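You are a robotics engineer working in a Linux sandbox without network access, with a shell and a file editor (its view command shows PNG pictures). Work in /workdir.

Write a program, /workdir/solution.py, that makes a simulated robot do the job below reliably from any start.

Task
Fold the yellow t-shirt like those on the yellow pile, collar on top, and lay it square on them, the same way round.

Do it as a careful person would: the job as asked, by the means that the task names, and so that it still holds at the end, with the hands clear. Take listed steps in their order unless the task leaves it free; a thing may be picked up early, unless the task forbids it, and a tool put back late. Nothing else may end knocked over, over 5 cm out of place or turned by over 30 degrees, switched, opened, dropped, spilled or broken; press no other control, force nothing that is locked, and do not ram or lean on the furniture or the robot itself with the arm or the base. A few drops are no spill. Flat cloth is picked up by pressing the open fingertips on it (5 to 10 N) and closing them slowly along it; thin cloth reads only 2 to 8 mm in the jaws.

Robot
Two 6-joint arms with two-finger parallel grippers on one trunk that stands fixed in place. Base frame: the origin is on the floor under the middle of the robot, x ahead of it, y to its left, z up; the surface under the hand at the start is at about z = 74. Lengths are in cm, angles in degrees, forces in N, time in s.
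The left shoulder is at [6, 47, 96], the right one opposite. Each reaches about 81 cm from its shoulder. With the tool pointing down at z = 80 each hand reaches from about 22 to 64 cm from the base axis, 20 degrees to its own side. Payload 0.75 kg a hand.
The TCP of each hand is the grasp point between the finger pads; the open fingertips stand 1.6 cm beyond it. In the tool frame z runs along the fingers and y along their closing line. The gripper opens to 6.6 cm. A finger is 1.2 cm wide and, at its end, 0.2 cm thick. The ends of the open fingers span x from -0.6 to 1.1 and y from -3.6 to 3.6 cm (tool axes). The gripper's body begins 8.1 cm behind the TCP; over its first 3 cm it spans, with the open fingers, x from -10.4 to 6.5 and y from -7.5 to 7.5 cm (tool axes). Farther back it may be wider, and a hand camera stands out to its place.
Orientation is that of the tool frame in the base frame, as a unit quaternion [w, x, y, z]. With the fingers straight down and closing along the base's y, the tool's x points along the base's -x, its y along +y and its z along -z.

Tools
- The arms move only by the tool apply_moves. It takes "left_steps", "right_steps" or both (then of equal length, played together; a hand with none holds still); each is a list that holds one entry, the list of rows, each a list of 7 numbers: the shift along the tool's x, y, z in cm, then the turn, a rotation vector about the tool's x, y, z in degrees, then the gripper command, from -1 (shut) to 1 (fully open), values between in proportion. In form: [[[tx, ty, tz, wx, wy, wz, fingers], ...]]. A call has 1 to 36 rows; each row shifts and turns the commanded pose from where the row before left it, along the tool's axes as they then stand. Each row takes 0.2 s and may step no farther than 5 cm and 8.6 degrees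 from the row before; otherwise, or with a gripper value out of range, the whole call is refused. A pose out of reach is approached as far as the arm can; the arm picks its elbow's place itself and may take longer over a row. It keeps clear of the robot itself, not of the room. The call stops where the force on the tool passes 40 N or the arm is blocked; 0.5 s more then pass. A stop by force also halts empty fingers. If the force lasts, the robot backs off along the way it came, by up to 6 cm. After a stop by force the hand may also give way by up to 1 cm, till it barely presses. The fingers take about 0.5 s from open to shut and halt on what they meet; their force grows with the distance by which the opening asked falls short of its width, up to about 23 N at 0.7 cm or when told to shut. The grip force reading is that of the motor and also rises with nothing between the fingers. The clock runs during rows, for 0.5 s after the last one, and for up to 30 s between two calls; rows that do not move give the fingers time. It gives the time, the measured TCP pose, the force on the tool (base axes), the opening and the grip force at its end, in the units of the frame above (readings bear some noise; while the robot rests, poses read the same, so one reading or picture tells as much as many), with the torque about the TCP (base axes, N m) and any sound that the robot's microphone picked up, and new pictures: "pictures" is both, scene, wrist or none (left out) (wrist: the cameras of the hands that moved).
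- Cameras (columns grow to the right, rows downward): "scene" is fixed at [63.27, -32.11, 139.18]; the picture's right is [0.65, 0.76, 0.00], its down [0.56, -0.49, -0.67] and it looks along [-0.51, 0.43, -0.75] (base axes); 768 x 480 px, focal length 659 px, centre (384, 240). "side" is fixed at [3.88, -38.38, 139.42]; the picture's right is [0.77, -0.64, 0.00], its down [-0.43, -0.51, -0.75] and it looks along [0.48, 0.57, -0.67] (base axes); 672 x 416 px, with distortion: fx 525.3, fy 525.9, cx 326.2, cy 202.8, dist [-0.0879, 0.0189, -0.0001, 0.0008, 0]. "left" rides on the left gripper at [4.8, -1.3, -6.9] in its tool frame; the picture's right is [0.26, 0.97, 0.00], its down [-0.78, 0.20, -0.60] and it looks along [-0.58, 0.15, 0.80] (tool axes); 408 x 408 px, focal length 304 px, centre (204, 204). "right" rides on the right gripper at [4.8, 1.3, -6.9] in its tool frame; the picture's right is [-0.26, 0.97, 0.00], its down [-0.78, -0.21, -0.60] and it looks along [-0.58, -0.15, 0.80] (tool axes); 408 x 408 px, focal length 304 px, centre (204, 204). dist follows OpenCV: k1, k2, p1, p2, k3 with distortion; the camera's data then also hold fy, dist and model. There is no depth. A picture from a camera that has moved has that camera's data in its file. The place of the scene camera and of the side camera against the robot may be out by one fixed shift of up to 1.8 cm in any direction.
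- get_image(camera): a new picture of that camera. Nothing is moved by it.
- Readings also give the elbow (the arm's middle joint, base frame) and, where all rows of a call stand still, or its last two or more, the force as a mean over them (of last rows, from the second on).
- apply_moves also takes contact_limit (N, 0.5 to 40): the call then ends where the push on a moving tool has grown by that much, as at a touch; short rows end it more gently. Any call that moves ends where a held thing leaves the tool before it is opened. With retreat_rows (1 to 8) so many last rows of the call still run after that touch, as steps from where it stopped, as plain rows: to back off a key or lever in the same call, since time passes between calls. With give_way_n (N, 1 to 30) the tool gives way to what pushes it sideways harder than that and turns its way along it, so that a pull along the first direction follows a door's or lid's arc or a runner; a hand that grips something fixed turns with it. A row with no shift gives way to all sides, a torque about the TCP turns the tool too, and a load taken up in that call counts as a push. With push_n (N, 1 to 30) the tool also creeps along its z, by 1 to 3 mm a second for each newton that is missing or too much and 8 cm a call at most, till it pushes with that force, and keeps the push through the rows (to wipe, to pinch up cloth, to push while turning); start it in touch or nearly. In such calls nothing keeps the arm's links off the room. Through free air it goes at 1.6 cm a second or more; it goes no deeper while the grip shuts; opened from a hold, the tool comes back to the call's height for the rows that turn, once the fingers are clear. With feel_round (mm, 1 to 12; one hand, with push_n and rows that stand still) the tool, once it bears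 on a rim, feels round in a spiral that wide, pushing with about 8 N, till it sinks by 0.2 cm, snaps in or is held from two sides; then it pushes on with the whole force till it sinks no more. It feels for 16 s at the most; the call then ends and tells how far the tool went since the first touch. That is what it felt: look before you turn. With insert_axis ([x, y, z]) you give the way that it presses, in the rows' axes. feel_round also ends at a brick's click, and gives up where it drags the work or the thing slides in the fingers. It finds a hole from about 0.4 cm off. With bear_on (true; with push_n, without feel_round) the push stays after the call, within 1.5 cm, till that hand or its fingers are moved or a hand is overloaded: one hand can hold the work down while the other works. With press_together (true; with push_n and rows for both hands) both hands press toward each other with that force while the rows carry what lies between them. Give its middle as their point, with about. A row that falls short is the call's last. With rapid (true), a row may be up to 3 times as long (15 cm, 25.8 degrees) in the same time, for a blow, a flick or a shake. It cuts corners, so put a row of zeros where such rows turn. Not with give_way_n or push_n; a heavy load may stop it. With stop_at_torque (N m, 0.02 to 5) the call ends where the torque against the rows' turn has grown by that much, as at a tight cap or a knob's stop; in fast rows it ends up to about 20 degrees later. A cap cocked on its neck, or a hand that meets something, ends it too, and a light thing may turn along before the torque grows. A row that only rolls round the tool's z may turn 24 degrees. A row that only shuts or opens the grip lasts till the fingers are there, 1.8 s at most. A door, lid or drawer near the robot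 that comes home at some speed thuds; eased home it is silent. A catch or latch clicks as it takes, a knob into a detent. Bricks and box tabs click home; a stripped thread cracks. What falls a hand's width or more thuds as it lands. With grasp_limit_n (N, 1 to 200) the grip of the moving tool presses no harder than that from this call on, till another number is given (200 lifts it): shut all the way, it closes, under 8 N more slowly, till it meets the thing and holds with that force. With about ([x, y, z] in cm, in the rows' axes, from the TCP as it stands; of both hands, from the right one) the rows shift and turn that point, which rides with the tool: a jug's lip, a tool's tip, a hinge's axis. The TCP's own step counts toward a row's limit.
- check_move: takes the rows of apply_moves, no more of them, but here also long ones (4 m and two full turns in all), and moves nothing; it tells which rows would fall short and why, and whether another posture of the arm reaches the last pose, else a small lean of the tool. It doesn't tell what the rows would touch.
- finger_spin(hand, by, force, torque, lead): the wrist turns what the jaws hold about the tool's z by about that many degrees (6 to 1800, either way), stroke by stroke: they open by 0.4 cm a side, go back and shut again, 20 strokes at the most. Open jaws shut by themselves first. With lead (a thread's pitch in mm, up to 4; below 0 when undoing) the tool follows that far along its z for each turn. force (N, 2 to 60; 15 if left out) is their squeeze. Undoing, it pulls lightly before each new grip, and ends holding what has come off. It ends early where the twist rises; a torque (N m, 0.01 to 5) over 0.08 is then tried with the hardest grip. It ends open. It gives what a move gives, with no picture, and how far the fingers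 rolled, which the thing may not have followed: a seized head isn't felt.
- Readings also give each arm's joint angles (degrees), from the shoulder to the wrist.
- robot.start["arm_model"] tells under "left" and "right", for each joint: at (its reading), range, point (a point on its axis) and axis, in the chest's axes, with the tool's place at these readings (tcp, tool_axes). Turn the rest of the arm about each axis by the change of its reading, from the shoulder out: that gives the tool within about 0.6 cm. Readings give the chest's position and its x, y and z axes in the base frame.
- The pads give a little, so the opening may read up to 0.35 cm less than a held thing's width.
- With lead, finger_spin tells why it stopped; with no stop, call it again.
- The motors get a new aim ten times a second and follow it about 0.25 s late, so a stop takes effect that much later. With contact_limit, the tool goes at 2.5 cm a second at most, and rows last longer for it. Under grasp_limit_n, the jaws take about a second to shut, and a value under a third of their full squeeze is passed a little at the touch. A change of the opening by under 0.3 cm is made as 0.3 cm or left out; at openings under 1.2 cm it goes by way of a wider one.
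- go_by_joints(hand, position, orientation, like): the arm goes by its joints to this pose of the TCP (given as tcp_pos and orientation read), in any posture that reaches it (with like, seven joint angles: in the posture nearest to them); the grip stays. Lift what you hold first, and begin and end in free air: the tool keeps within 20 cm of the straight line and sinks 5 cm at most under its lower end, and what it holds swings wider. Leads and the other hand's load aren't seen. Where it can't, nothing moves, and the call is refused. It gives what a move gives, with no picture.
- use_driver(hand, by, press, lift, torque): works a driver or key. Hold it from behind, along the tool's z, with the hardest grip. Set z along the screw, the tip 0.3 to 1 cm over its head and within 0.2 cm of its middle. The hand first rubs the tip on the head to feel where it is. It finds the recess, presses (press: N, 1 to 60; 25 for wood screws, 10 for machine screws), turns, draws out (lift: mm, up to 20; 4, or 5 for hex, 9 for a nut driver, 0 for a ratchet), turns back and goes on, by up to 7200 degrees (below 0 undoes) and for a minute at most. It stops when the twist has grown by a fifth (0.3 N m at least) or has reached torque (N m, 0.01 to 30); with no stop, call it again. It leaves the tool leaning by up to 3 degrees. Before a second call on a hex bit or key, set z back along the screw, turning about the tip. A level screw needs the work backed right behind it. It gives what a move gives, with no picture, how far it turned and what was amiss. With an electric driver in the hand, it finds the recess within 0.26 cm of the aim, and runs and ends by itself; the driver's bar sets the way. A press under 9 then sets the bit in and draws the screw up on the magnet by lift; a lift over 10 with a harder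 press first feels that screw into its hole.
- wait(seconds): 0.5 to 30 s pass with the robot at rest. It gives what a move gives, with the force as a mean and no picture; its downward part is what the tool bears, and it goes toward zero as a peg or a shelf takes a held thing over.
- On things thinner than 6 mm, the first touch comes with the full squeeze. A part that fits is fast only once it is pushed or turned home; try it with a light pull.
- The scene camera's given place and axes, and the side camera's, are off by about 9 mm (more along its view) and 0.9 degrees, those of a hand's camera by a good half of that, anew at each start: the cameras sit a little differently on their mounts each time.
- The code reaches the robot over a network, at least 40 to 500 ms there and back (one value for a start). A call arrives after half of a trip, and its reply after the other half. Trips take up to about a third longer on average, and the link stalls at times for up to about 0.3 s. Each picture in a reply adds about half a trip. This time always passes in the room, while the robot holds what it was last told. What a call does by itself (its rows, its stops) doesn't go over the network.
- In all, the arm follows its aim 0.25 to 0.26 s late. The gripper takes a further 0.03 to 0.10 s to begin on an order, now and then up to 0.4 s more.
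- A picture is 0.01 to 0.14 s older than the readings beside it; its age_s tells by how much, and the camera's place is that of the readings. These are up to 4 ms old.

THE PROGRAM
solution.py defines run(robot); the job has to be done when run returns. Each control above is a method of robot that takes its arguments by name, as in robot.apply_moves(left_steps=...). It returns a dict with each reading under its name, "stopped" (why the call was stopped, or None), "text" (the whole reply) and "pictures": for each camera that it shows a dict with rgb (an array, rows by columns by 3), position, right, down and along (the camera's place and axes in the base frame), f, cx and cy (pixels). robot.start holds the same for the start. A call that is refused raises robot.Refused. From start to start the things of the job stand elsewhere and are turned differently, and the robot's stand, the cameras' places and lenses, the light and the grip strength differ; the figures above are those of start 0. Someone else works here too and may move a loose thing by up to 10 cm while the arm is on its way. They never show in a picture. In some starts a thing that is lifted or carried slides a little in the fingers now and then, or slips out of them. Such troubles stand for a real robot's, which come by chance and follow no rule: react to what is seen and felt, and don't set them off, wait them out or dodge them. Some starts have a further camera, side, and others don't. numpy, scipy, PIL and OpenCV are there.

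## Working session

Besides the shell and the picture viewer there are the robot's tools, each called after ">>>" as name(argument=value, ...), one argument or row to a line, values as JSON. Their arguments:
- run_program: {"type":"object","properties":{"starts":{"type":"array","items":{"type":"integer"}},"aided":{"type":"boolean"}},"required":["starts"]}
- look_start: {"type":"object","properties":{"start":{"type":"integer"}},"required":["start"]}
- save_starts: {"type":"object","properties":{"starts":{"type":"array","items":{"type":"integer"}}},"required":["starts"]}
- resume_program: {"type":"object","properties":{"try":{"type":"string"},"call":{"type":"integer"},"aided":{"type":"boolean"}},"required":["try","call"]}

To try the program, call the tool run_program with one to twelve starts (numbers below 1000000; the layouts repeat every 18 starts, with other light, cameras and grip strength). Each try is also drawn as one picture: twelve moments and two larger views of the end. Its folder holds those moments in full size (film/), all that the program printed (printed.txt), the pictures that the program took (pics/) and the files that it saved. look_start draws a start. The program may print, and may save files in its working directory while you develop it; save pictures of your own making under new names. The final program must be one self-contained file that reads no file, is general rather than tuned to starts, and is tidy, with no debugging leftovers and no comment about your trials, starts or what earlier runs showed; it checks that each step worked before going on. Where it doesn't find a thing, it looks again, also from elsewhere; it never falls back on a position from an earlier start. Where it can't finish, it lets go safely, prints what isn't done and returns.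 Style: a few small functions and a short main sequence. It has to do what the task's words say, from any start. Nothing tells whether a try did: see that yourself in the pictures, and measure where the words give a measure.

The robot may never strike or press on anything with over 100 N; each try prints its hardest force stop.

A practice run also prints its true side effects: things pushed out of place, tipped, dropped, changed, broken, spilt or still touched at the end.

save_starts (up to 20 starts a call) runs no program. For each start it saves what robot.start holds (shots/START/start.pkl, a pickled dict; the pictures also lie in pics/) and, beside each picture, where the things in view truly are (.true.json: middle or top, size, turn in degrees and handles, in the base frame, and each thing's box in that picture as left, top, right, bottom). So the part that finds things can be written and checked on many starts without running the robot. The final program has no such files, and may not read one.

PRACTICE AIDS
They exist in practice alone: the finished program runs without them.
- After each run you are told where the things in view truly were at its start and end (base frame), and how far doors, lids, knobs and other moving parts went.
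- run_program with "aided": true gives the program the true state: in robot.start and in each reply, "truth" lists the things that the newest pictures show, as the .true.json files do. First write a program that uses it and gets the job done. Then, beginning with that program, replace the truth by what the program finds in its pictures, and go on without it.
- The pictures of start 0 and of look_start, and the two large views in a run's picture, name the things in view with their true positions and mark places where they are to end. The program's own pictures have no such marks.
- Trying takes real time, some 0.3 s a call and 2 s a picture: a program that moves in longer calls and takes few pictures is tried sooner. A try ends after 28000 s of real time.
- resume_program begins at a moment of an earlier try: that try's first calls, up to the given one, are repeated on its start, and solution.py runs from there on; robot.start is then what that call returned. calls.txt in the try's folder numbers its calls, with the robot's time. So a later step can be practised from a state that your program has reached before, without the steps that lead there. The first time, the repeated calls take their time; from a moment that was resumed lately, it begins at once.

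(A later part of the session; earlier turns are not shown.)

```bash
cd /workdir && cat dev/dbg.py dev/var.py dev/mk.sh dev/dry2.py dev/ed.py dev/sheet.py dev/crop.py dev/off.py
```

```text
# ================= DEBUG LAYER
import sys, pickle, traceback
np.set_printoptions(precision=1, suppress=True, linewidth=200)
KEYS={(63.3, -32.1, 139.2): 0, (65.6, -29.2, 135.3): 1, (60.6, -45.7, 122.9): 2, (59.2, 38.2, 129.1): 3, (1.4, -37.3, 138.0): 4, (1.8, 29.3, 142.8): 5, (70.2, 1.2, 140.8): 6, (3.6, 32.7, 144.5): 7, (65.9, 41.5, 122.8): 8, (-10.4, 39.6, 125.4): 9, (3.0, -36.6, 133.7): 10, (66.1, 36.2, 124.5): 11, (65.2, 22.4, 140.3): 12, (27.5, 48.4, 132.5): 13, (-4.5, 45.8, 125.4): 14, (66.5, -8.4, 142.6): 15, (55.2, 42.6, 131.5): 16, (68.5, 11.3, 139.8): 17, (7.2, -40.0, 140.8): 18, (1.4, 34.6, 140.4): 19, (-2.0, 33.8, 134.9): 20, (-12.8, -45.1, 123.6): 21, (71.1, 4.4, 144.5): 22, (34.7, 52.7, 132.5): 23, (6.4, 35.1, 143.0): 24, (-6.3, 36.5, 130.1): 25, (66.8, 16.1, 140.6): 26, (64.0, -15.5, 143.1): 27, (61.7, -20.4, 140.5): 28, (62.0, -32.9, 143.4): 29, (38.0, -46.5, 129.4): 30, (-2.4, 50.6, 121.9): 31, (65.7, 30.2, 134.2): 32, (-10.6, 43.7, 123.8): 33, (2.5, -30.4, 141.9): 34, (-1.4, -30.6, 140.5): 35}
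PILES={0:(37.2,-45.5,-57),1:(42.4,-41.2,-121),2:(34.1,-44,-75),3:(44.6,-45.1,-113),4:(57.6,-51.8,-117),5:(38.7,-43.3,-117),6:(50.4,-37.5,-76),7:(46,-45,-71),8:(39.8,-42.4,-120),9:(44.9,-42.2,-114),10:(37.8,-45.2,-109),11:(58.3,-47.7,-89),12:(41.6,-41.2,-82),13:(35.8,-37.7,-58),14:(37.1,-38.7,-88),15:(51.7,-41.6,-113),16:(39,-47.8,-103),17:(36.3,-45,-118)}
def log(*a):
    with open('log.txt','a') as f: print(*a,file=f)
def joints(h,p):
    M=rotation(p).as_matrix(); w=p[:3]-21.6*M[:,2]-[6,47*SIDE[h],96]; d=np.linalg.norm(w); L1,L2=30.58,30.0
    az=np.arctan2(w[1],w[0]); e=np.array([np.cos(az),np.sin(az),0]); s=np.array([-e[1],e[0],0])
    el=np.arcsin(w[2]/d)+np.arccos(np.clip((L1*L1+d*d-L2*L2)/(2*L1*d),-1,1))
    f=w-L1*(np.cos(el)*e+[0,0,np.sin(el)]); f/=np.linalg.norm(f)
    a,b,c=Rot.from_matrix(np.stack([np.cross(s,f),s,f],1).T@M).as_euler('ZYZ',degrees=True)
    return np.array([-SIDE[h]*np.degrees(az),78.7-np.degrees(el),d,-SIDE[h]*a,b,-SIDE[h]*c,w[0]+6])
class D: n=0; sheet=[]; truth=[]; views=None; calls=0
def caller():
    return '/'.join([f.name for f in traceback.extract_stack() if f.name not in('run','send','go','_send','caller','_run','<module>','follow','views_','main','<lambda>') and 'solution' in f.filename][-3:])
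def _send(s,path,options,old=Arms.send):
    tag=caller(); err=''; D.calls+=1
    for h,ps in path.items():
        J=np.array([joints(h,p) for p in [s.aim[h]]+ps])
        if J[:,2].max()>59.8 or abs(J[:,5]).max()>168 or J[:,4].max()>122 or abs(np.diff(J[:,[3,5]],axis=0)).max()>25 or J[:,1].max()>69 or J[:,6].min()<21.5: log('LIMIT',tag,h,J.min(0),J.max(0))
    want={h:ps[-1] for h,ps in path.items()}
    try: old(s,path,options)
    except Trouble as e: err=str(e)[:170]; raise
    finally:
        D.truth=s.reply.get('truth') or D.truth
        for h in path: log(f"{D.calls:3d} {tag} t={s.reply['time_s']:.0f} {h[0]}",want[h],'off',(s.reading(h)-want[h])[:6],'F',np.array(s.reply[h+'_contact_force']),'w',s.width(h),err and 'ERR '+err)
        if options.get('pictures')=='both': log('SNAP',D.calls,[(t['neck'],t['own_corners']) if 'neck' in t else (t['centre'][:2],t['yaw']) for t in s.reply.get('truth',[]) if 'shirt' in t['name']])
        if tag.endswith('shut_on') and want[h][GRIP]<-.9: log('PINCH',{h[0]:s.width(h) for h in path})
Arms.send=_send
def top(views,z=74.5,x=(14,86),y=(-64,34),k=5):
    G=np.arange(x[1],x[0],-1/k)[:,None]+1j*np.arange(y[1],y[0],-1/k)[None,:]; out=np.zeros(G.shape+(3,)); W=np.zeros(G.shape)+1e-9
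    for v in views:
        p=v.pixel(G,z); c=v.camera()[0]; w=(sample(v.hidden,p)==0)/(abs(G-c[0]-1j*c[1])**2+50**2)**4*1e14
        im=v.picture['rgb'].astype('f'); im=im*190/np.median(im[...,0][v.yellow]) if v.yellow.any() else im
        out+=cv2.remap(im,p.real.astype('f'),p.imag.astype('f'),cv2.INTER_CUBIC)*w[...,None]; W+=w
    im=np.clip(out/W[...,None],0,255).astype(np.uint8)
    for a in range(20,90,10):
        for b in range(-60,40,10): cv2.circle(im,(int((y[1]-b)*k),int((x[1]-a)*k)),1,(0,0,255),-1)
    return im
def views_(s,*names,old=Eyes.views,**k):
    V=old(s,*names,**k); D.views=V; D.n+=1
    cv2.imwrite(f'L{D.n:02d}.png',top(V,74.5 if 'pile' not in caller()[-5:] else 78.7)[:,:,::-1])
    t=[(t['centre'],t['yaw']) if 'yaw' in t else ('neck',t['neck'],'hem',t['own_corners'][:2],'top',t['top_z']) for t in D.truth if 'shirt' in t['name']]
    log(f'LOOK {D.n} call {D.calls}',caller(),t); return V
Eyes.views=views_
def _pile(s,near,top=PILE_TOP,old=Eyes.pile):
    F=old(s,near,top); log('PILE',f'{F.origin:.1f} {angle(F.direction):.1f}'); return F
Eyes.pile=_pile
def _dpile(s,p,old=Eyes.docked_pile):
    F=old(s,p); log('PILE docked',f'{F.origin:.1f} {angle(F.direction):.1f}'); return F
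Eyes.docked_pile=_dpile
def profile(shape,F):
    L=F.local(shape.cells); us=np.arange(3,43,5.5); s=[L.imag[abs(L.real-u)<.5] for u in us]
    log('PROF',f'{F.origin:.1f} {angle(F.direction):.1f} u {L.real.min():.1f} {L.real.max():.1f}','lo',np.array([a.min() if len(a) else 0 for a in s]),'hi',np.array([a.max() if len(a) else 0 for a in s]))
def wrap(name,fn):
    old=globals()[name]; globals()[name]=lambda *a,**k: fn(old,*a,**k)
def _fitted(s,points,outside,keep=lambda local:slice(None),old=Frame.fitted):
    F=old(s,points,outside,keep); log('FIT',caller(),f'{F.origin:.1f} {angle(F.direction):.1f} misfit {F.misfit:.2f} from {s.origin:.1f} {angle(s.direction):.1f}'); return F
Frame.fitted=_fitted
def _cloth(s,near,grips=(1,),old=Eyes.cloth):
    S=old(s,near,grips); F=enclosing(S.cells,-1j if np.ptp(S.cells.imag)>np.ptp(S.cells.real)-8 else -1); L=F.local(S.cells)
    profile(S,Frame(F.world(L.real.min()+1.5),F.direction)); return S
Eyes.cloth=_cloth
def _ends(old,c,t):
    a,b=old(c,t); log('ENDS',f'{a.origin:.1f} {b.origin:.1f} {angle(a.direction):.1f}'); return a,b
wrap('ends',_ends)
def _across(old,c,t,at):
    a,b=old(c,t,at); log('ACROSS',f'{a.origin:.1f} {angle(a.direction):.1f} w {b:.1f}'); return a,b
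wrap('across',_across)
def _hover(s,spots,old=Arms.hover):
    if 'turn' in caller(): log('TURN',{h[0]:p for h,p in spots.items()})
    old(s,spots)
Arms.hover=_hover
_run=run
def run(robot):
    k=KEYS.get(tuple(robot.start['pictures']['scene']['position'].round(1)),-1)
    v=VARIANTS.get(k,{}); globals().update(v); log('VARIANT',k,v)
    try: _run(robot)
    except Exception: log('CRASH',traceback.format_exc()[-600:])
VARIANTS={18:dict(TUCK=9.5,DRAG_H=9,EARLY=1.5),19:dict(TUCK=8.5,DRAG_H=9,NECK_X=81,STRIP_SPOTS=(20.5-3j,38+1j)),20:dict(TUCK=10.5,DRAG_H=9,TUCK_END=-1),21:dict(TUCK=9.5,DRAG_H=12),
 24:dict(TUCK=9.5,DRAG_H=7,TUCK_END=-1),25:dict(TUCK=11.5,DRAG_H=9,NECK_X=78.5,STRIP_SPOTS=(17.5-3j,37+1j)),26:dict(TUCK=9.5,DRAG_H=11,EARLY=1),28:dict(TUCK=10,DRAG_H=10,DRAG_OPENING=0,STRIP_SPOTS=(19.3-3j,34+1j),EARLY=2),
 31:dict(TUCK=9,DRAG_H=13,DRAG_OPENING=0,TUCK_END=-1,NECK_X=81,STRIP_SPOTS=(20-4j,38+1j),EARLY=2),32:dict(TUCK=9.5,DRAG_H=10,EARLY=6)}
cd /workdir; cat dev/main.py dev/dbg.py dev/var.py > solution.py
# motion-only dry run: fake eyes
import sys,os,importlib.util,numpy as np,json,glob,cv2
sys.path.insert(0,'/workdir/dev'); from fake import Fake; import ortho as O
sp=importlib.util.spec_from_file_location('s','/workdir/solution.py'); m=importlib.util.module_from_spec(sp); sp.loader.exec_module(m)
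os.chdir('/workdir'); T={s:[t for t in O.truth(s) if 'neck' in t][0] for s in range(18)}; os.chdir('/tmp'); os.system('rm -f log.txt')
class Pat: length=43.5; shoulder=.6
def rect(F,l,w):
    return m.Shape(m.contours(m.box(l,w)(F.local(m.GRID))<0,10)[0],np.ones(m.GRID.shape,bool))
m.Arms.width=lambda s,h:2
base=dict(m.__dict__)
for s in map(int,sys.argv[1:]):
    m.log('==',s); m.__dict__.update(base); m.__dict__.update(m.VARIANTS.get(s,{})); s%=18
    A=m.Arms(Fake(s)); N=T[s]['neck'][0]+1j*T[s]['neck'][1]; F=m.Frame; L=43.5
    def look(): A.rise(); A.go({h:[np.array(m.LOOK[h],float)] for h in m.HANDS})
    look(); shirt=F(N,m.unit(3)); c=shirt.world(L/2); c=max(c.real,45)+1j*(c.imag+np.clip(1-c.imag,-4.5,4.5)); g=F(c+1j*L/2,-1j)
    m.turn_cloth(A,shirt,g,m.SPOTS); look(); g=m.fold_side(A,Pat,g,-1); look(); g=m.fold_side(A,Pat,g,1); look()
    K=m.DOCK; g2=F(m.NECK_X-.5j,-K.direction)
    m.turn_cloth(A,g,g2,m.STRIP_SPOTS,m.EARLY); look(); S=rect(F(g2.world(21.2),K.direction),45,18)
    m.tuck(A,S); look(); P=rect(F(m.NECK_X-17-.5j,1),34,18)
    x,yy,a=m.PILES[s]; home=F(x+1j*yy,m.unit(a+90))
    class E:
        def __call__(s,near):
            look(); m.log('== pushed to',f'{last[0].origin:.1f} {m.angle(last[0].direction):.0f}'); return last[0]
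    last=[0]; pp=base['plan_push']
    def plan(*a):
        import time; t=time.time(); r=pp(*a); last[0]=r[1]; w=np.array(r[0]); m.log('== plan',w[0],w[-1],'%.1fs'%(time.time()-t)); return r
    m.plan_push=plan
    p=m.move_pile(A,E(),home,m.BEFORE_DOCK,3,4); m.move_pile(A,E(),p,[K],3,4); m.drag_onto(A,P.cells,m.NECK_X-21.3-.5j,12.7,K); look(); K2=F(K.world(-12j),K.direction); m.push(A,'left',m.push_way('left',K,K2,-1j,7)[1]); look(); m.move_pile(A,E(),K2,[F(home.origin, home.direction * m.unit(a)) for a in (0, -6, 6)],2,7)
os.system("grep -E 'LIMIT|==' log.txt | grep -v 'plan' | cut -c1-150 | tr '\\n' '|' | sed 's/== pushed to/>/g; s/|==/\\n==/g; s/|LIMIT/\\nLIMIT/g'")
"helpers for editing dev/main.py: each change is written at once"
P='/workdir/dev/main.py'
def rep(a,b,p=P):
    s=open(p).read()
    if s.count(a)!=1: print('FAILED',s.count(a),a[:70]); return
    open(p,'w').write(s.replace(a,b))
def span(a,b,new,p=P):
    s=open(p).read(); i=s.index('\n'+a)+1; j=s.index('\n'+b,i)+1 if b else len(s)
    open(p,'w').write(s[:i]+new+s[j:])
# sheet.py run starts looks(comma; negative from end) [x0,x1 [y0,y1]]: crops of ortho looks
import sys,glob,cv2,numpy as np
run,starts,looks=sys.argv[1],sys.argv[2].split(','),[int(a) for a in sys.argv[3].split(',')]
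x0,x1=(int(a) for a in (sys.argv[4] if len(sys.argv)>4 else '80,270').split(','))
y0,y1=(int(a) for a in (sys.argv[5] if len(sys.argv)>5 else '0,360').split(','))
ims=[]
for s in starts:
    F=sorted(glob.glob(f'/workdir/runs/{run}_start{s}/L*.png'))
    for n in looks:
        try: f=F[n-1 if n>0 else n]; im=cv2.imread(f)[y0:y1,x0:x1].copy(); cv2.putText(im,f'{s} {f[-7:-4]}',(2,12),0,.45,(0,0,200),1); ims.append(im)
        except IndexError: pass
k=min(len(ims),1900//(x1-x0)); ims+=[ims[0]*0]*(-len(ims)%k)
cv2.imwrite('/tmp/a.png',np.vstack([np.hstack(ims[i:i+k]) for i in range(0,len(ims),k)]))
import cv2,numpy as np,glob,json,os
def crop(f,P,r=15,S=380):
    d=json.load(open(f[:-4]+'.json')); im=cv2.imread(f); q=np.array([d['right'],d['down'],d['along']])@(np.array(P)-d['position'])
    u,v=d['cx']+d['f']*q[0]/q[2],d['cy']+d['f']*q[1]/q[2]; k=S/(2*r*d['f']/q[2])
    o=cv2.warpAffine(im,np.array([[k,0,S/2-k*u],[0,k,S/2-k*v]]),(S,S),flags=cv2.INTER_CUBIC); cv2.putText(o,f.split('/')[-3][4:]+' '+os.path.basename(f)[:-4],(2,12),0,.45,(0,0,255),1); return o
def pics(run,cam): return sorted(glob.glob(f'/workdir/runs/{run}/pics/*_{cam}.png'))
import sys,json,glob,re,cv2,numpy as np,importlib.util,os
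sp=importlib.util.spec_from_file_location('s','/workdir/solution.py'); m=importlib.util.module_from_spec(sp); sp.loader.exec_module(m)
def pic(f):
    d=json.load(open(f[:-4]+'.json')); d={k:(np.array(v) if isinstance(v,list) else v) for k,v in d.items()}; d['rgb']=cv2.imread(f)[:,:,::-1].copy(); return d
def looks(run):
    "list of {name:picture} for wrist looks"
    out={}
    for f in sorted(glob.glob(f'/workdir/runs/{run}/pics/*_left.png')+glob.glob(f'/workdir/runs/{run}/pics/*_right.png'),key=os.path.basename):
        n=int(os.path.basename(f)[:3]); p=pic(f)
        if n==0: continue
        name='left' if f.endswith('left.png') else ('pile' if p['position'][1]<-38 else 'right')
        out.setdefault(n,{})[name]=p
    return list(out.values())
def calib(run):
    L=looks(run); P={**L[0],**L[1]}; V=[m.View(P[k],np.zeros(6)) for k in('pile','left','right')]; fit=m.calibrate(V)
    E=dict(zip(('pile','left','right'),[v.error for v in V])); return [V]+[[m.View(p,E[k]) for k,p in l.items()] for l in L[2:]],fit
```

```bash
cd /workdir && sed -n 296,365p dev/main.py
```

```text
    def outside(self, at):
        return sample(self.field, (at - GRID[0, 0]) / CELL) + CELL / 2


def shapes(views, heights):
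    """The patches that are yellow in every view that shows them, at each of these heights."""
    yellow, seen = np.ones(GRID.shape, bool), np.zeros(GRID.shape, bool)
    for view in views:
        for z in heights:
            pixel = view.pixel(GRID, z)
            shown = sample(view.hidden, pixel) == 0
            yellow &= ~shown | (sample(view.yellow, pixel) > 0.5)
            seen |= shown
    solid = grow(~grow(~(yellow & seen), 2), 2)
    return [Shape(outline, seen) for outline in contours(solid, 120 / CELL ** 2)]


class Frame:
    """A place and a direction on the table."""

    def __init__(self, origin, direction):
        self.origin, self.direction = origin, direction

    def world(self, local):
        return self.origin + self.direction * local

    def local(self, world):
        return (world - self.origin) / self.direction

    def fitted(self, points, outside, keep=lambda local: slice(None)):
        """The frame nearby in which the kept points lie on the edge of a model."""
        frame = self
        for soft in (3, 1, 0.4):
            local = frame.local(points)[keep(frame.local(points))]
            pivot = local.mean()

            def moved(x):
                return Frame(frame.world(pivot + x[0] + 1j * x[1] - pivot * unit(x[2])), frame.direction * unit(x[2]))

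            frame = moved(least_squares(lambda x: outside(moved(x).local(frame.world(local))), np.zeros(3),
                                        loss="cauchy", f_scale=soft, max_nfev=30).x)
        local = frame.local(points)
        frame.misfit = np.percentile(abs(outside(local[keep(local)])), 80)
        return frame


class Pattern:
    """The flat shirt in its own frame: from the middle of the neck, real toward the hem."""

    def __init__(self, shape):
        def lopsided(x):
            axis = Frame(shape.middle + 1j * unit(x[0]) * x[1], unit(x[0]))
            return shape.outside(axis.world(axis.local(shape.edge).conj()))

        turn = min(range(0, 180, 3), key=lambda a: abs(lopsided((a, 0))).mean())
        turn, shift = least_squares(lopsided, (turn, 0.1), diff_step=1e-3, loss="cauchy", f_scale=0.5).x
        axis = Frame(shape.middle + 1j * unit(turn) * shift, unit(turn))
        local = axis.local(shape.cells)
        if local.real[abs(local.imag).argmax()] > 0:
            axis, local = Frame(axis.origin, -axis.direction), -local
        top = local.real[abs(local.imag) < 1].min()
        self.shape, self.frame = shape, Frame(axis.world(top), axis.direction)
        self.length = local.real[abs(local.imag) < 5].max() - top
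        self.shoulder = local.real[abs(abs(local.imag) - PILE_WIDTH / 2) < 0.5].min() - top
        self.half_span = abs(local.imag).max()

    def outside(self, local):
        return np.minimum(*(self.shape.outside(self.frame.world(p)) for p in (local, local.conj())))
```

```bash
cd /workdir && ls runs/018_start20 runs/018_start20/film; cut -c1-210 runs/018_start20/log.txt | grep -vE '^ *[0-9]+ (views|cloth/views|pile/views|.*rise)' | grep -E 'LOOK|FIT|PILE|ENDS|ACROSS|PINCH|ERR|CRASH|PROF|SNAP' | head -70
```

```text
runs/018_start20:
L01.png
L02.png
L03.png
L04.png
L05.png
L06.png
L07.png
L08.png
L09.png
L10.png
L11.png
L12.png
L13.png
calls.txt
film
film.png
log.txt
pics
printed.txt
solution.py

runs/018_start20/film:
00_0s.png
01_18s.png
02_52s.png
03_69s.png
04_88s.png
05_119s.png
06_152s.png
07_189s.png
08_235s.png
09_273s.png
10_297s.png
11_340s.png
LOOK 1 call 2 first_look [('neck', [21.4, 0.9, 74.2], 'hem', [[65.7, -13.5, 74.2], [63.9, 19.8, 74.2]], 'top', 74.8), ([34.1, -44.0, 77.1], -75.0), ([34.3, -44.3, 75.0], -77.0)]
LOOK 2 call 4 first_look [('neck', [21.4, 0.9, 74.2], 'hem', [[65.7, -13.5, 74.2], [63.9, 19.8, 74.2]], 'top', 74.8), ([34.1, -44.0, 77.1], -75.0)]
LOOK 3 call 11 _cloth/cloth [('neck', [43.7, 22.7, 74.2], 'hem', [[29.3, -21.1, 74.2], [62.4, -18.4, 74.2]], 'top', 75.8), ([34.1, -44.0, 77.1], -75.0)]
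PROF 42.8+22.1j -85.3 u -1.5 41.2 lo [-15.6 -24.6 -22.  -15.7 -15.9 -16.1 -16.6 -15.4] hi [16.8 24.6 19.1 15.7 15.5 15.6 15.6 14.1]
FIT _fitted 43.5+22.5j -86.8 misfit 0.91 from 45.0+22.3j -90.0
PINCH {'l': 0.3, 'r': 0.35}
LOOK 4 call 19 _cloth/cloth [('neck', [39.8, 22.3, 74.2], 'hem', [[40.2, -20.7, 74.2], [58.5, -19.8, 74.2]], 'top', 76.1), ([34.1, -44.0, 77.1], -75.0)]
PROF 48.4+22.2j -86.6 u -1.5 41.7 lo [-16.3 -16.7 -16.5 -16.6 -16.6 -16.5 -16.3 -16.6] hi [ 8.2 16.7 12.3  7.2  7.2  7.1  7.   6.9]
FIT _fitted 38.8+22.2j -85.6 misfit 0.60 from 42.0+22.4j -86.8
PINCH {'l': 0.29, 'r': 0.32}
LOOK 5 call 27 _cloth/cloth [('neck', [42.4, 22.4, 74.2], 'hem', [[40.5, -20.3, 74.2], [49.0, -20.0, 74.2]], 'top', 76.6), ([34.1, -44.0, 77.1], -75.0)]
PROF 41.4+22.1j -85.7 u -1.5 41.8 lo [-9.  -8.9 -8.8 -9.2 -9.1 -9.  -9.2 -9.1] hi [7.9 8.2 8.3 8.4 8.7 9.1 9.2 9. ]
LOOK 6 call 35 _cloth/cloth [('neck', [78.0, 3.4, 74.2], 'hem', [[36.6, -0.8, 74.2], [37.2, -9.3, 74.2]], 'top', 76.8), ([34.1, -44.0, 77.1], -75.0)]
PROF 77.2+5.0j -167.2 u -1.5 42.1 lo [-9.2 -8.6 -7.8 -7.5 -7.4 -7.9 -8.6 -0.6] hi [8.2 8.5 8.7 8.8 9.1 9.1 9.  8.6]
ENDS 36.8-4.2j 76.6+4.8j 12.8
ACROSS 47.2-2.3j 12.8 w 17.4
PINCH {'l': 0.35, 'r': 0.38}
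PINCH {'l': 0.3, 'r': 0.4}
PINCH {'l': 0.3, 'r': 0.38}
PINCH {'l': 0.32, 'r': 0.42}
LOOK 7 call 54 _cloth/cloth [('neck', [75.9, 0.6, 74.2], 'hem', [[53.1, 2.9, 74.4], [56.0, -6.6, 74.1]], 'top', 77.8), ([34.1, -44.0, 77.1], -75.0)]
PROF 74.7+2.8j -170.3 u -1.5 30.5 lo [-8.7 -8.8 -8.6 -9.1 -9.1 -8.2  0.   0. ] hi [8.4 8.7 8.6 8.4 9.  5.8 0.  0. ]
ENDS 44.7-2.4j 75.2+2.8j 9.7
LOOK 8 call 56 _pile/pile [('neck', [75.9, 0.6, 74.2], 'hem', [[53.1, 2.9, 74.4], [56.0, -6.6, 74.1]], 'top', 77.8), ([34.1, -44.0, 77.1], -75.0), ([34.3, -44.3, 75.0], -77.0)]
PILE 34.0-43.7j 17.0
LOOK 9 call 63 move_pile/_pile/pile [('neck', [75.9, 0.6, 74.2], 'hem', [[53.1, 2.9, 74.4], [56.0, -6.6, 74.1]], 'top', 77.8), ([32.0, -22.2, 77.1], -85.0), ([32.1, -22.7, 75.0], -86.0)]
PILE 31.6-22.0j 4.8
LOOK 10 call 71 move_pile/_dpile/docked_pile [('neck', [75.9, 0.6, 74.2], 'hem', [[53.1, 2.9, 74.4], [56.0, -6.6, 74.1]], 'top', 77.8), ([33.7, -4.6, 77.1], -88.0), ([33.8, -5.2, 75.0], -88.0)]
PILE docked 33.4-4.5j 4.1
ACROSS 55.6-0.5j 8.4 w 18.2
PINCH {'l': 0.61, 'r': 0.19}
PINCH {'r': 0.37}
PINCH {'r': 0.35}
PINCH {'r': 0.61}
SNAP 85 [([66.0, -4.0, 74.2], [[53.1, 3.1, 74.4], [55.5, -7.8, 74.6], [56.5, 3.1, 74.6], [57.1, -1.1, 75.7]]), ([33.7, -4.6], -88.0), ([33.8, -5.2], -88.0)]
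SNAP 86 [([53.2, -8.3, 74.4], [[50.7, 1.4, 75.2], [48.4, -10.3, 76.8], [47.0, 0.3, 78.3], [47.4, -4.5, 77.1]]), ([33.6, -4.7], -88.0), ([33.8, -5.2], -88.0)]
SNAP 87 [([44.5, -9.2, 79.3], [[44.7, -0.3, 78.4], [40.0, -11.7, 80.0], [37.6, -0.7, 79.7], [38.2, -5.9, 79.5]]), ([32.1, -4.8], -89.0), ([33.8, -5.2], -88.0)]
SNAP 88 [([41.7, -9.0, 79.8], [[41.9, -0.1, 79.2], [37.2, -11.7, 79.9], [34.5, -0.6, 79.8], [35.4, -5.8, 79.5]]), ([32.1, -4.8], -89.0), ([33.8, -5.2], -88.0)]
LOOK 11 call 91 _pile/pile [('neck', [41.8, -9.0, 79.8], 'hem', [[42.0, -0.1, 79.2], [37.3, -11.7, 79.9]], 'top', 81.9), ([32.1, -4.8, 77.1], -89.0)]
PILE 32.4-5.0j -0.0
LOOK 12 call 98 _pile/pile [('neck', [40.1, -22.0, 79.8], 'hem', [[41.7, -13.3, 79.2], [35.3, -24.0, 79.9]], 'top', 82.0), ([31.2, -16.2, 77.1], -97.0), ([32.8, -15.9, 75.0], -94.0)]
PILE 31.4-17.1j -3.6
LOOK 13 call 106 move_pile/_pile/pile [('neck', [43.0, -48.2, 79.8], 'hem', [[42.3, -39.2, 79.2], [38.8, -51.4, 79.9]], 'top', 82.0), ([32.9, -44.6, 77.1], -83.0), ([34.5, -43.0, 75.0], -81.0)]
PILE 33.4-43.8j 1.3
```

View /workdir/runs/018_start20/film.png

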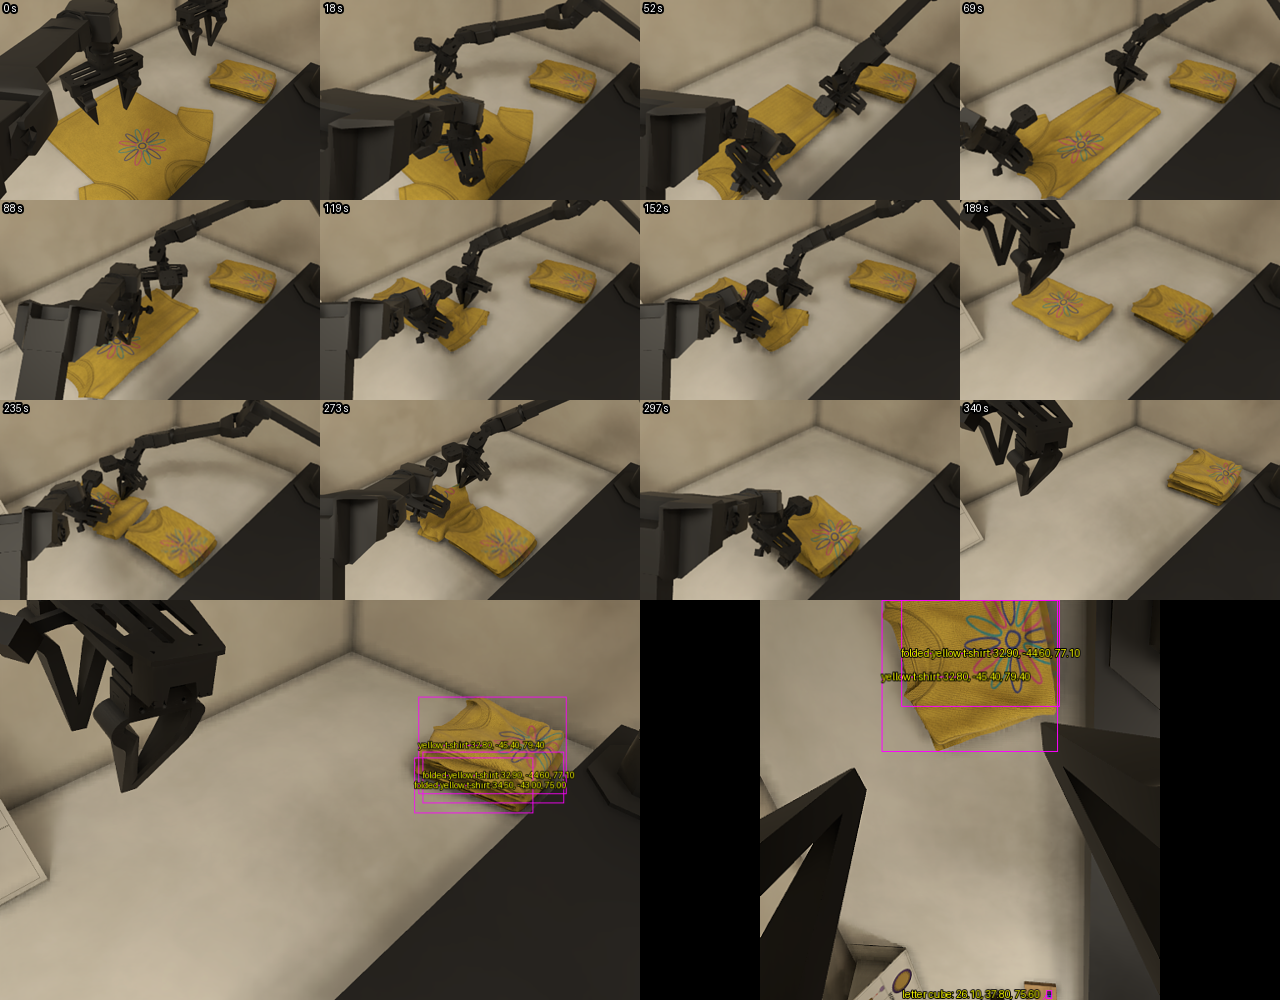

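```bash
cd /workdir && python3 dev/sheet.py 018 20 2,3,4,5,6,7,10,11,13 30,400 0,360 && cat shots/20/pics/*scene.true.json | head -c 2500
```

```text
{"time_s": 0.0, "things": [{"name": "yellow t-shirt", "centre": [41.7, 2.0, 74.2], "corners": [[65.7, -13.5, 74.2], [63.9, 19.8, 74.2], [28.9, 26.6, 74.3], [31.5, -23.8, 74.3]], "top_z": 74.8, "own_corners": [[65.7, -13.5, 74.2], [63.9, 19.8, 74.2], [28.9, 26.6, 74.3], [31.5, -23.8, 74.3]], "lies_open": 1.0, "neck": [21.4, 0.9, 74.2], "box": [113, 203, 512, 480]}, {"name": "letter cube", "centre": [26.1, 37.8, 75.6], "size": [1.2, 1.2, 1.2], "yaw": -86.0, "tilt": 0, "foot_top_z": [75.0, 76.2]}, {"name": "round bead", "centre": [30.5, 40.2, 75.7], "size": [1.6, 1.6, 1.5], "yaw": -74.0, "tilt": 0, "foot_top_z": [75.0, 76.5]}, {"name": "beadable pen", "centre": [40.8, 45.0, 83.0], "size": [1.1, 1.3, 16.0], "yaw": -90.0, "tilt": 0, "foot_top_z": [75.0, 91.0]}, {"name": "letter cube", "centre": [26.1, 42.6, 75.6], "size": [1.2, 1.2, 1.2], "yaw": -90.0, "tilt": 0, "foot_top_z": [75.0, 76.2]}, {"name": "end ball", "centre": [30.5, 45.0, 75.7], "size": [1.4, 1.4, 1.5], "yaw": -90.0, "tilt": 0, "foot_top_z": [75.0, 76.5]}, {"name": "folded yellow t-shirt", "centre": [34.1, -44.0, 77.1], "size": [18.9, 22.9, 2.1], "yaw": -75.0, "tilt": 0, "foot_top_z": [76.1, 78.2], "box": [499, 143, 662, 238]}, {"name": "pin board", "centre": [28.3, 45.0, 74.7], "size": [19.0, 8.4, 1.4], "yaw": -90.0, "tilt": 0, "foot_top_z": [74.0, 75.4]}, {"name": "folded yellow t-shirt", "centre": [34.3, -44.3, 75.0], "size": [18.9, 22.9, 2.1], "yaw": -77.0, "tilt": 0, "foot_top_z": [73.8, 76.2], "box": [502, 187, 664, 250]}, {"name": "letter cube", "centre": [26.1, 47.4, 75.6], "size": [1.2, 1.2, 1.2], "yaw": -94.0, "tilt": 0, "foot_top_z": [75.0, 76.2]}, {"name":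 "round bead", "centre": [30.5, 49.8, 75.7], "size": [1.6, 1.6, 1.5], "yaw": -82.0, "tilt": 0, "foot_top_z": [75.0, 76.5]}]}
```

View /tmp/a.png

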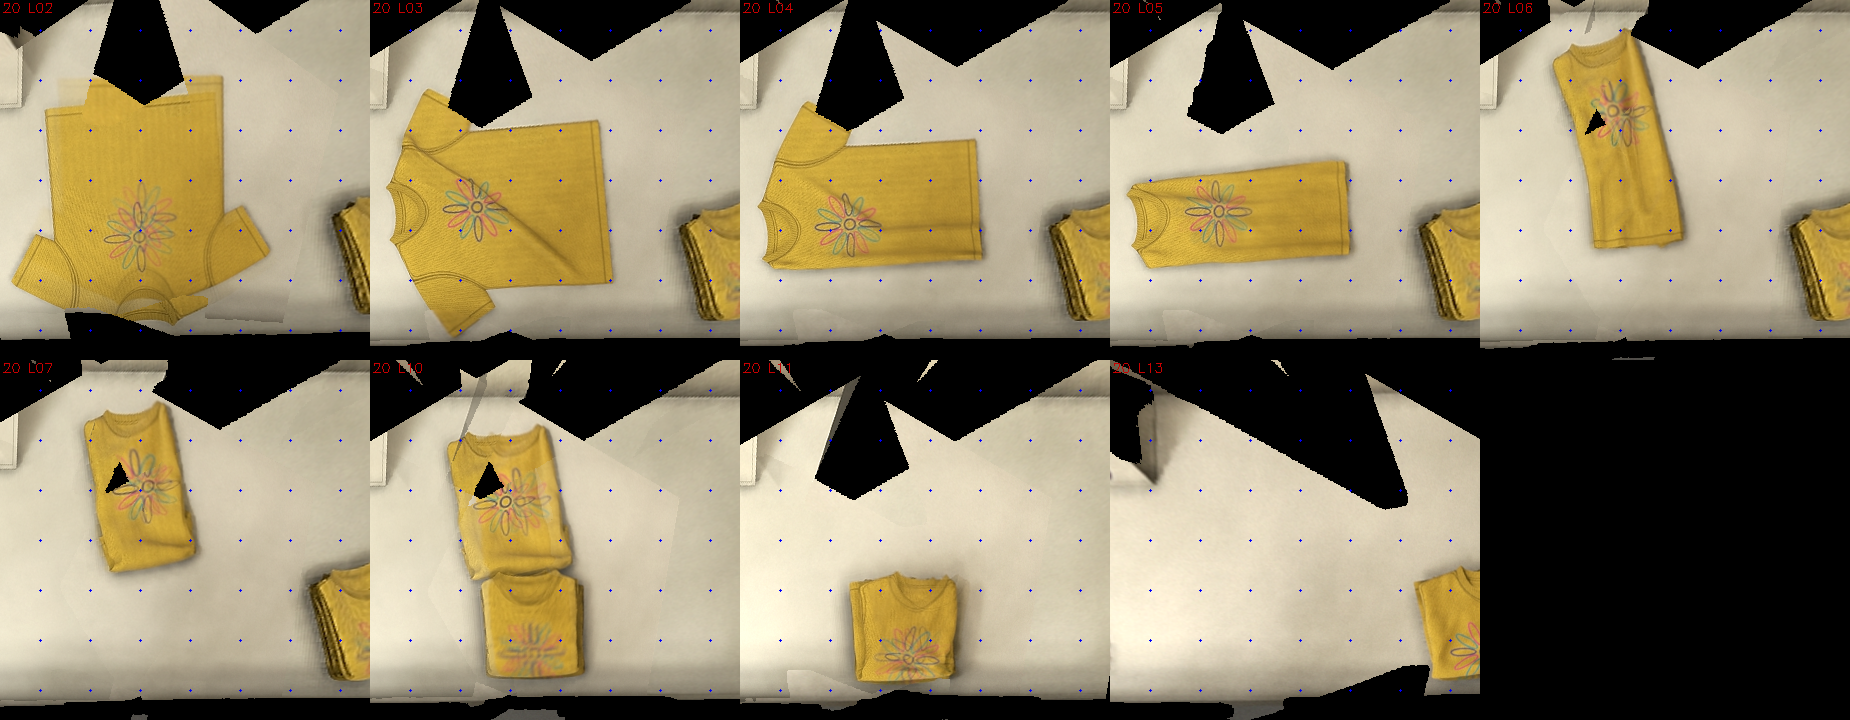

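```bash
cd /workdir && grep -E '^ *[0-9]+ ' runs/018_start20/log.txt | awk '{k=$1" "$2" "$3; if(k!=p) printf "%s | ", k; p=k}' | sed 's/pinch\///g; s/move_pile\///g; s/_cloth\/cloth/C/g; s/turn_cloth/T/g; s/fold_side/F/g; s/_hover\///g; s/drag_onto/D/g' | fold -w 220; echo; grep -E '^ *(7[2-9]|8[0-9]) ' runs/018_start20/log.txt | cut -c1-200 | sed 's/  */ /g'
```

```text
1 first_look/views/rise t=1 | 2 first_look/views t=5 | 3 first_look/views/rise t=6 | 4 first_look/views t=11 | 5 T/hover t=18 | 6 T/hover t=19 | 7 T t=21 | 8 T t=27 | 9 T/rise t=28 | 10 cloth/views/rise t=29 | 11 C/views
 t=35 | 12 hover t=38 | 13 hover t=40 | 14 F/shut_on t=42 | 15 F/shut_on t=46 | 16 F t=52 | 17 F t=54 | 18 cloth/views/rise t=55 | 19 C/views t=58 | 20 hover t=62 | 21 hover t=63 | 22 F/shut_on t=65 | 23 F/shut_on t=70 |
 24 F t=76 | 25 F t=78 | 26 cloth/views/rise t=79 | 27 C/views t=83 | 28 T/hover t=88 | 29 T/hover t=91 | 30 T t=92 | 31 T t=98 | 32 T/rise t=99 | 33 cloth/views/rise t=100 | 34 C/views t=104 | 35 C/views t=107 | 36 hove
r t=110 | 37 hover t=112 | 38 take/shut_on t=114 | 39 take/shut_on t=120 | 40 tuck/take/pinch t=122 | 41 take/shut_on t=124 | 42 take/shut_on t=131 | 43 tuck/take/pinch t=134 | 44 take/shut_on t=136 | 45 take/shut_on t=1
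41 | 46 tuck/take/pinch t=143 | 47 take/shut_on t=145 | 48 take/shut_on t=152 | 49 tuck t=155 | 50 tuck t=158 | 51 tuck/release t=161 | 52 cloth/views/rise t=162 | 53 C/views t=165 | 54 C/views t=168 | 55 pile/views/rise
 t=169 | 56 _pile/pile/views t=172 | 57 push/hover t=176 | 58 push/hover t=178 | 59 push t=179 | 60 push t=184 | 61 push t=185 | 62 pile/views/rise t=186 | 63 _pile/pile/views t=189 | 64 push/hover t=193 | 65 push/hover 
t=195 | 66 push t=196 | 67 push t=200 | 68 push t=201 | 69 docked_pile/views/rise t=202 | 70 _dpile/docked_pile/views t=206 | 71 _dpile/docked_pile/views t=208 | 72 hover t=212 | 73 hover t=214 | 74 take/shut_on t=216 | 
75 take/shut_on t=235 | 76 D/take/pinch t=237 | 77 take/shut_on t=239 | 78 take/shut_on t=248 | 79 D/take/pinch t=250 | 80 take/shut_on t=252 | 81 take/shut_on t=257 | 82 D/take/pinch t=259 | 83 take/shut_on t=261 | 84 t
ake/shut_on t=270 | 85 D t=273 | 86 D t=276 | 87 D t=279 | 88 D t=282 | 89 D/release t=289 | 90 pile/views/rise t=290 | 91 _pile/pile/views t=294 | 92 push/hover t=297 | 93 push/hover t=299 | 94 push t=300 | 95 push t=30
4 | 96 push t=304 | 97 pile/views/rise t=306 | 98 _pile/pile/views t=310 | 99 push/hover t=318 | 100 push/hover t=320 | 101 push t=321 | 102 push t=329 | 103 push t=331 | 104 push t=332 | 105 pile/views/rise t=333 | 106 
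_pile/pile/views t=340 | 
 72 pinch/_hover/hover t=212 l [ 54.5 6.8 79. -60.4 -0. 24.2 0.3] off [-0.1 -0.1 -0.9 -0.5 0.2 -1. ] F [ 0.4 -0.3 1.3] w 4.19 
 72 pinch/_hover/hover t=212 r [56.7 -7.7 79. 74.4 -2.8 20.6 0.3] off [0.1 0.5 0.2 0.4 0.3 0. ] F [0.8 0.1 0.6] w 4.19 
 73 pinch/_hover/hover t=214 l [ 54.5 6.8 75.6 -60.4 -0. 24.2 0.3] off [-0.2 -0.1 -0.7 -0.4 0.2 -0.7] F [ 0.7 -0.2 4.5] w 4.19 
 73 pinch/_hover/hover t=214 r [56.7 -7.7 75.6 74.4 -2.8 20.6 0.3] off [ 0.1 0.5 0.1 0.4 0.2 -0.1] F [ 0.2 -0.4 1.9] w 4.19 
 74 take/pinch/shut_on t=216 l [ 54.5 6.8 75.6 -60.4 -0. 24.2 0.3] off [-0.1 -0.2 -0.7 -0.3 0.3 -0.5] F [-4.8 4.8 8.7] w 4.19 
 74 take/pinch/shut_on t=216 r [56.7 -7.7 75.6 74.4 -2.8 20.6 0.3] off [ 0.4 0.8 -1. 0. 0.2 0.3] F [-6.2 -4. 6.2] w 4.19 
 75 take/pinch/shut_on t=235 l [ 54.5 6.6 74.9 -60.7 0.2 23.7 -1. ] off [ 0.1 -0.3 -0.1 0.1 0.1 0.3] F [ 3.8 -0.9 9.3] w 0.61 
 75 take/pinch/shut_on t=235 r [57.1 -6.9 74.6 74.5 -2.6 20.9 -1. ] off [ 0.2 0.6 -0.2 -0.1 -0.5 0.8] F [0.1 0.4 9.1] w 0.19 
 76 drag_onto/take/pinch t=237 r [56.7 -7.7 75.6 74.4 -2.8 20.6 0.6] off [-0.5 -0.1 -1. 0.2 1. -1.1] F [-2.8 -1.4 4. ] w 5.33 
 77 take/pinch/shut_on t=239 r [56.7 -7.7 75.6 74.4 -2.8 20.6 0.6] off [ 0.1 0.3 -1.1 -0.1 0.3 -0.5] F [-5.2 -4.1 10.6] w 5.26 
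 78 take/pinch/shut_on t=248 r [56.8 -7.4 74.5 74.4 -2.4 20.1 -1. ] off [-0.1 0.7 -0.1 0.1 -0.2 0.6] F [-4.1 -2.6 12.4] w 0.37 
 79 drag_onto/take/pinch t=250 r [56.7 -7.7 75.6 74.4 0.2 20.6 0.6] off [-0.4 -0.5 -1.3 0.4 0.8 -1.5] F [-2.4 -1.7 1.7] w 5.3 
 80 take/pinch/shut_on t=252 r [56.7 -7.7 75.6 74.4 0.2 20.6 0.6] off [ 0.2 -0. -1.4 -0.1 0.2 -0.5] F [-6.9 -4.4 10. ] w 5.33 
 81 take/pinch/shut_on t=257 r [56.9 -7.7 74.2 74.3 0.5 20.2 -1. ] off [ 0.1 0.6 0.1 0.3 -0.3 0.5] F [ 3.5 2.1 11.1] w 0.35 
 82 drag_onto/take/pinch t=259 r [56.7 -7.7 75.6 74.4 -5.8 20.6 0.6] off [-0.1 -0.5 -1.1 -0.5 0.8 -0.8] F [2.7 2.1 7.7] w 5.26 
 83 take/pinch/shut_on t=261 r [56.7 -7.7 75.6 74.4 -5.8 20.6 0.6] off [ 0.1 -0.3 -1.1 -0.5 0.6 -0.6] F [-5.2 -3.9 10.4] w 5.26 
 84 take/pinch/shut_on t=270 r [56.7 -8.1 74.5 74. -5.1 20. -1. ] off [ 0.3 0.6 -0.1 0.2 -1. 0.6] F [-2.2 -1.6 12.1] w 0.61 
 85 drag_onto t=273 l [ 49.2 6.3 84.8 -61.6 15. 22. -1. ] off [-0.6 0.2 -2.3 -1.4 -0.6 -2.2] F [ 4.4 -5.9 -1.6] w 0.42 
 85 drag_onto t=273 r [ 51.4 -8.8 84.8 78.4 -15. 23. -1. ] off [-0.6 -0.2 -2.9 1.1 2.3 -2.4] F [ 4.8 4.9 -1.6] w 0.32 
 86 drag_onto t=276 l [ 37.9 3.4 87.2 -65.9 10. 22. -1. ] off [-0.4 0.3 -1.5 -0.8 0. -2.1] F [ 3.4 -6.5 -1.5] w 0.38 
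 86 drag_onto t=276 r [ 38.9 -11.8 87.2 74.1 -10. 23. -1. ] off [-0.4 -0.3 -1.9 1.1 1. -2.1] F [ 2.3 6. -0.6] w 0.32 
 87 drag_onto t=279 l [ 27.8 2.7 87.2 -65.9 0. 22. -1. ] off [-0.1 0.4 -1.2 -0.5 0.3 -2. ] F [ 1.8 -5.8 -0.4] w 0.35 
 87 drag_onto t=279 r [ 28.9 -12.5 87.2 74.1 0. 23. -1. ] off [-0.1 -0.4 -1.2 0.7 0.8 -1.8] F [ 2.5 3.5 -0.7] w 0.3 
 88 drag_onto t=282 l [ 23.2 2.4 80.6 -65.9 -12. 22. -1. ] off [ 0.1 0.3 -0.1 -0.2 0.4 -0.1] F [ 0.7 -3.1 1.2] w 0.35 
 88 drag_onto t=282 r [ 24.3 -12.8 80.6 74.1 12. 23. -1. ] off [-0.2 -0.4 -0. 0.8 0.2 -0.9] F [0.5 2.6 2.2] w 0.3 
 89 drag_onto/release t=289 l [ 23.2 2.4 90.2 -65.9 -12. 22. -0.2] off [-0.2 0.8 -2.1 0.1 0.1 -2.5] F [ 0.2 0.3 -2.3] w 2.66 
 89 drag_onto/release t=289 r [ 24.3 -12.8 90.2 74.1 12. 23. -0.2] off [-0.2 -0.7 -1.4 -0.3 1.2 -2.3] F [-0.4 -0.2 -2.5] w 2.61 
```

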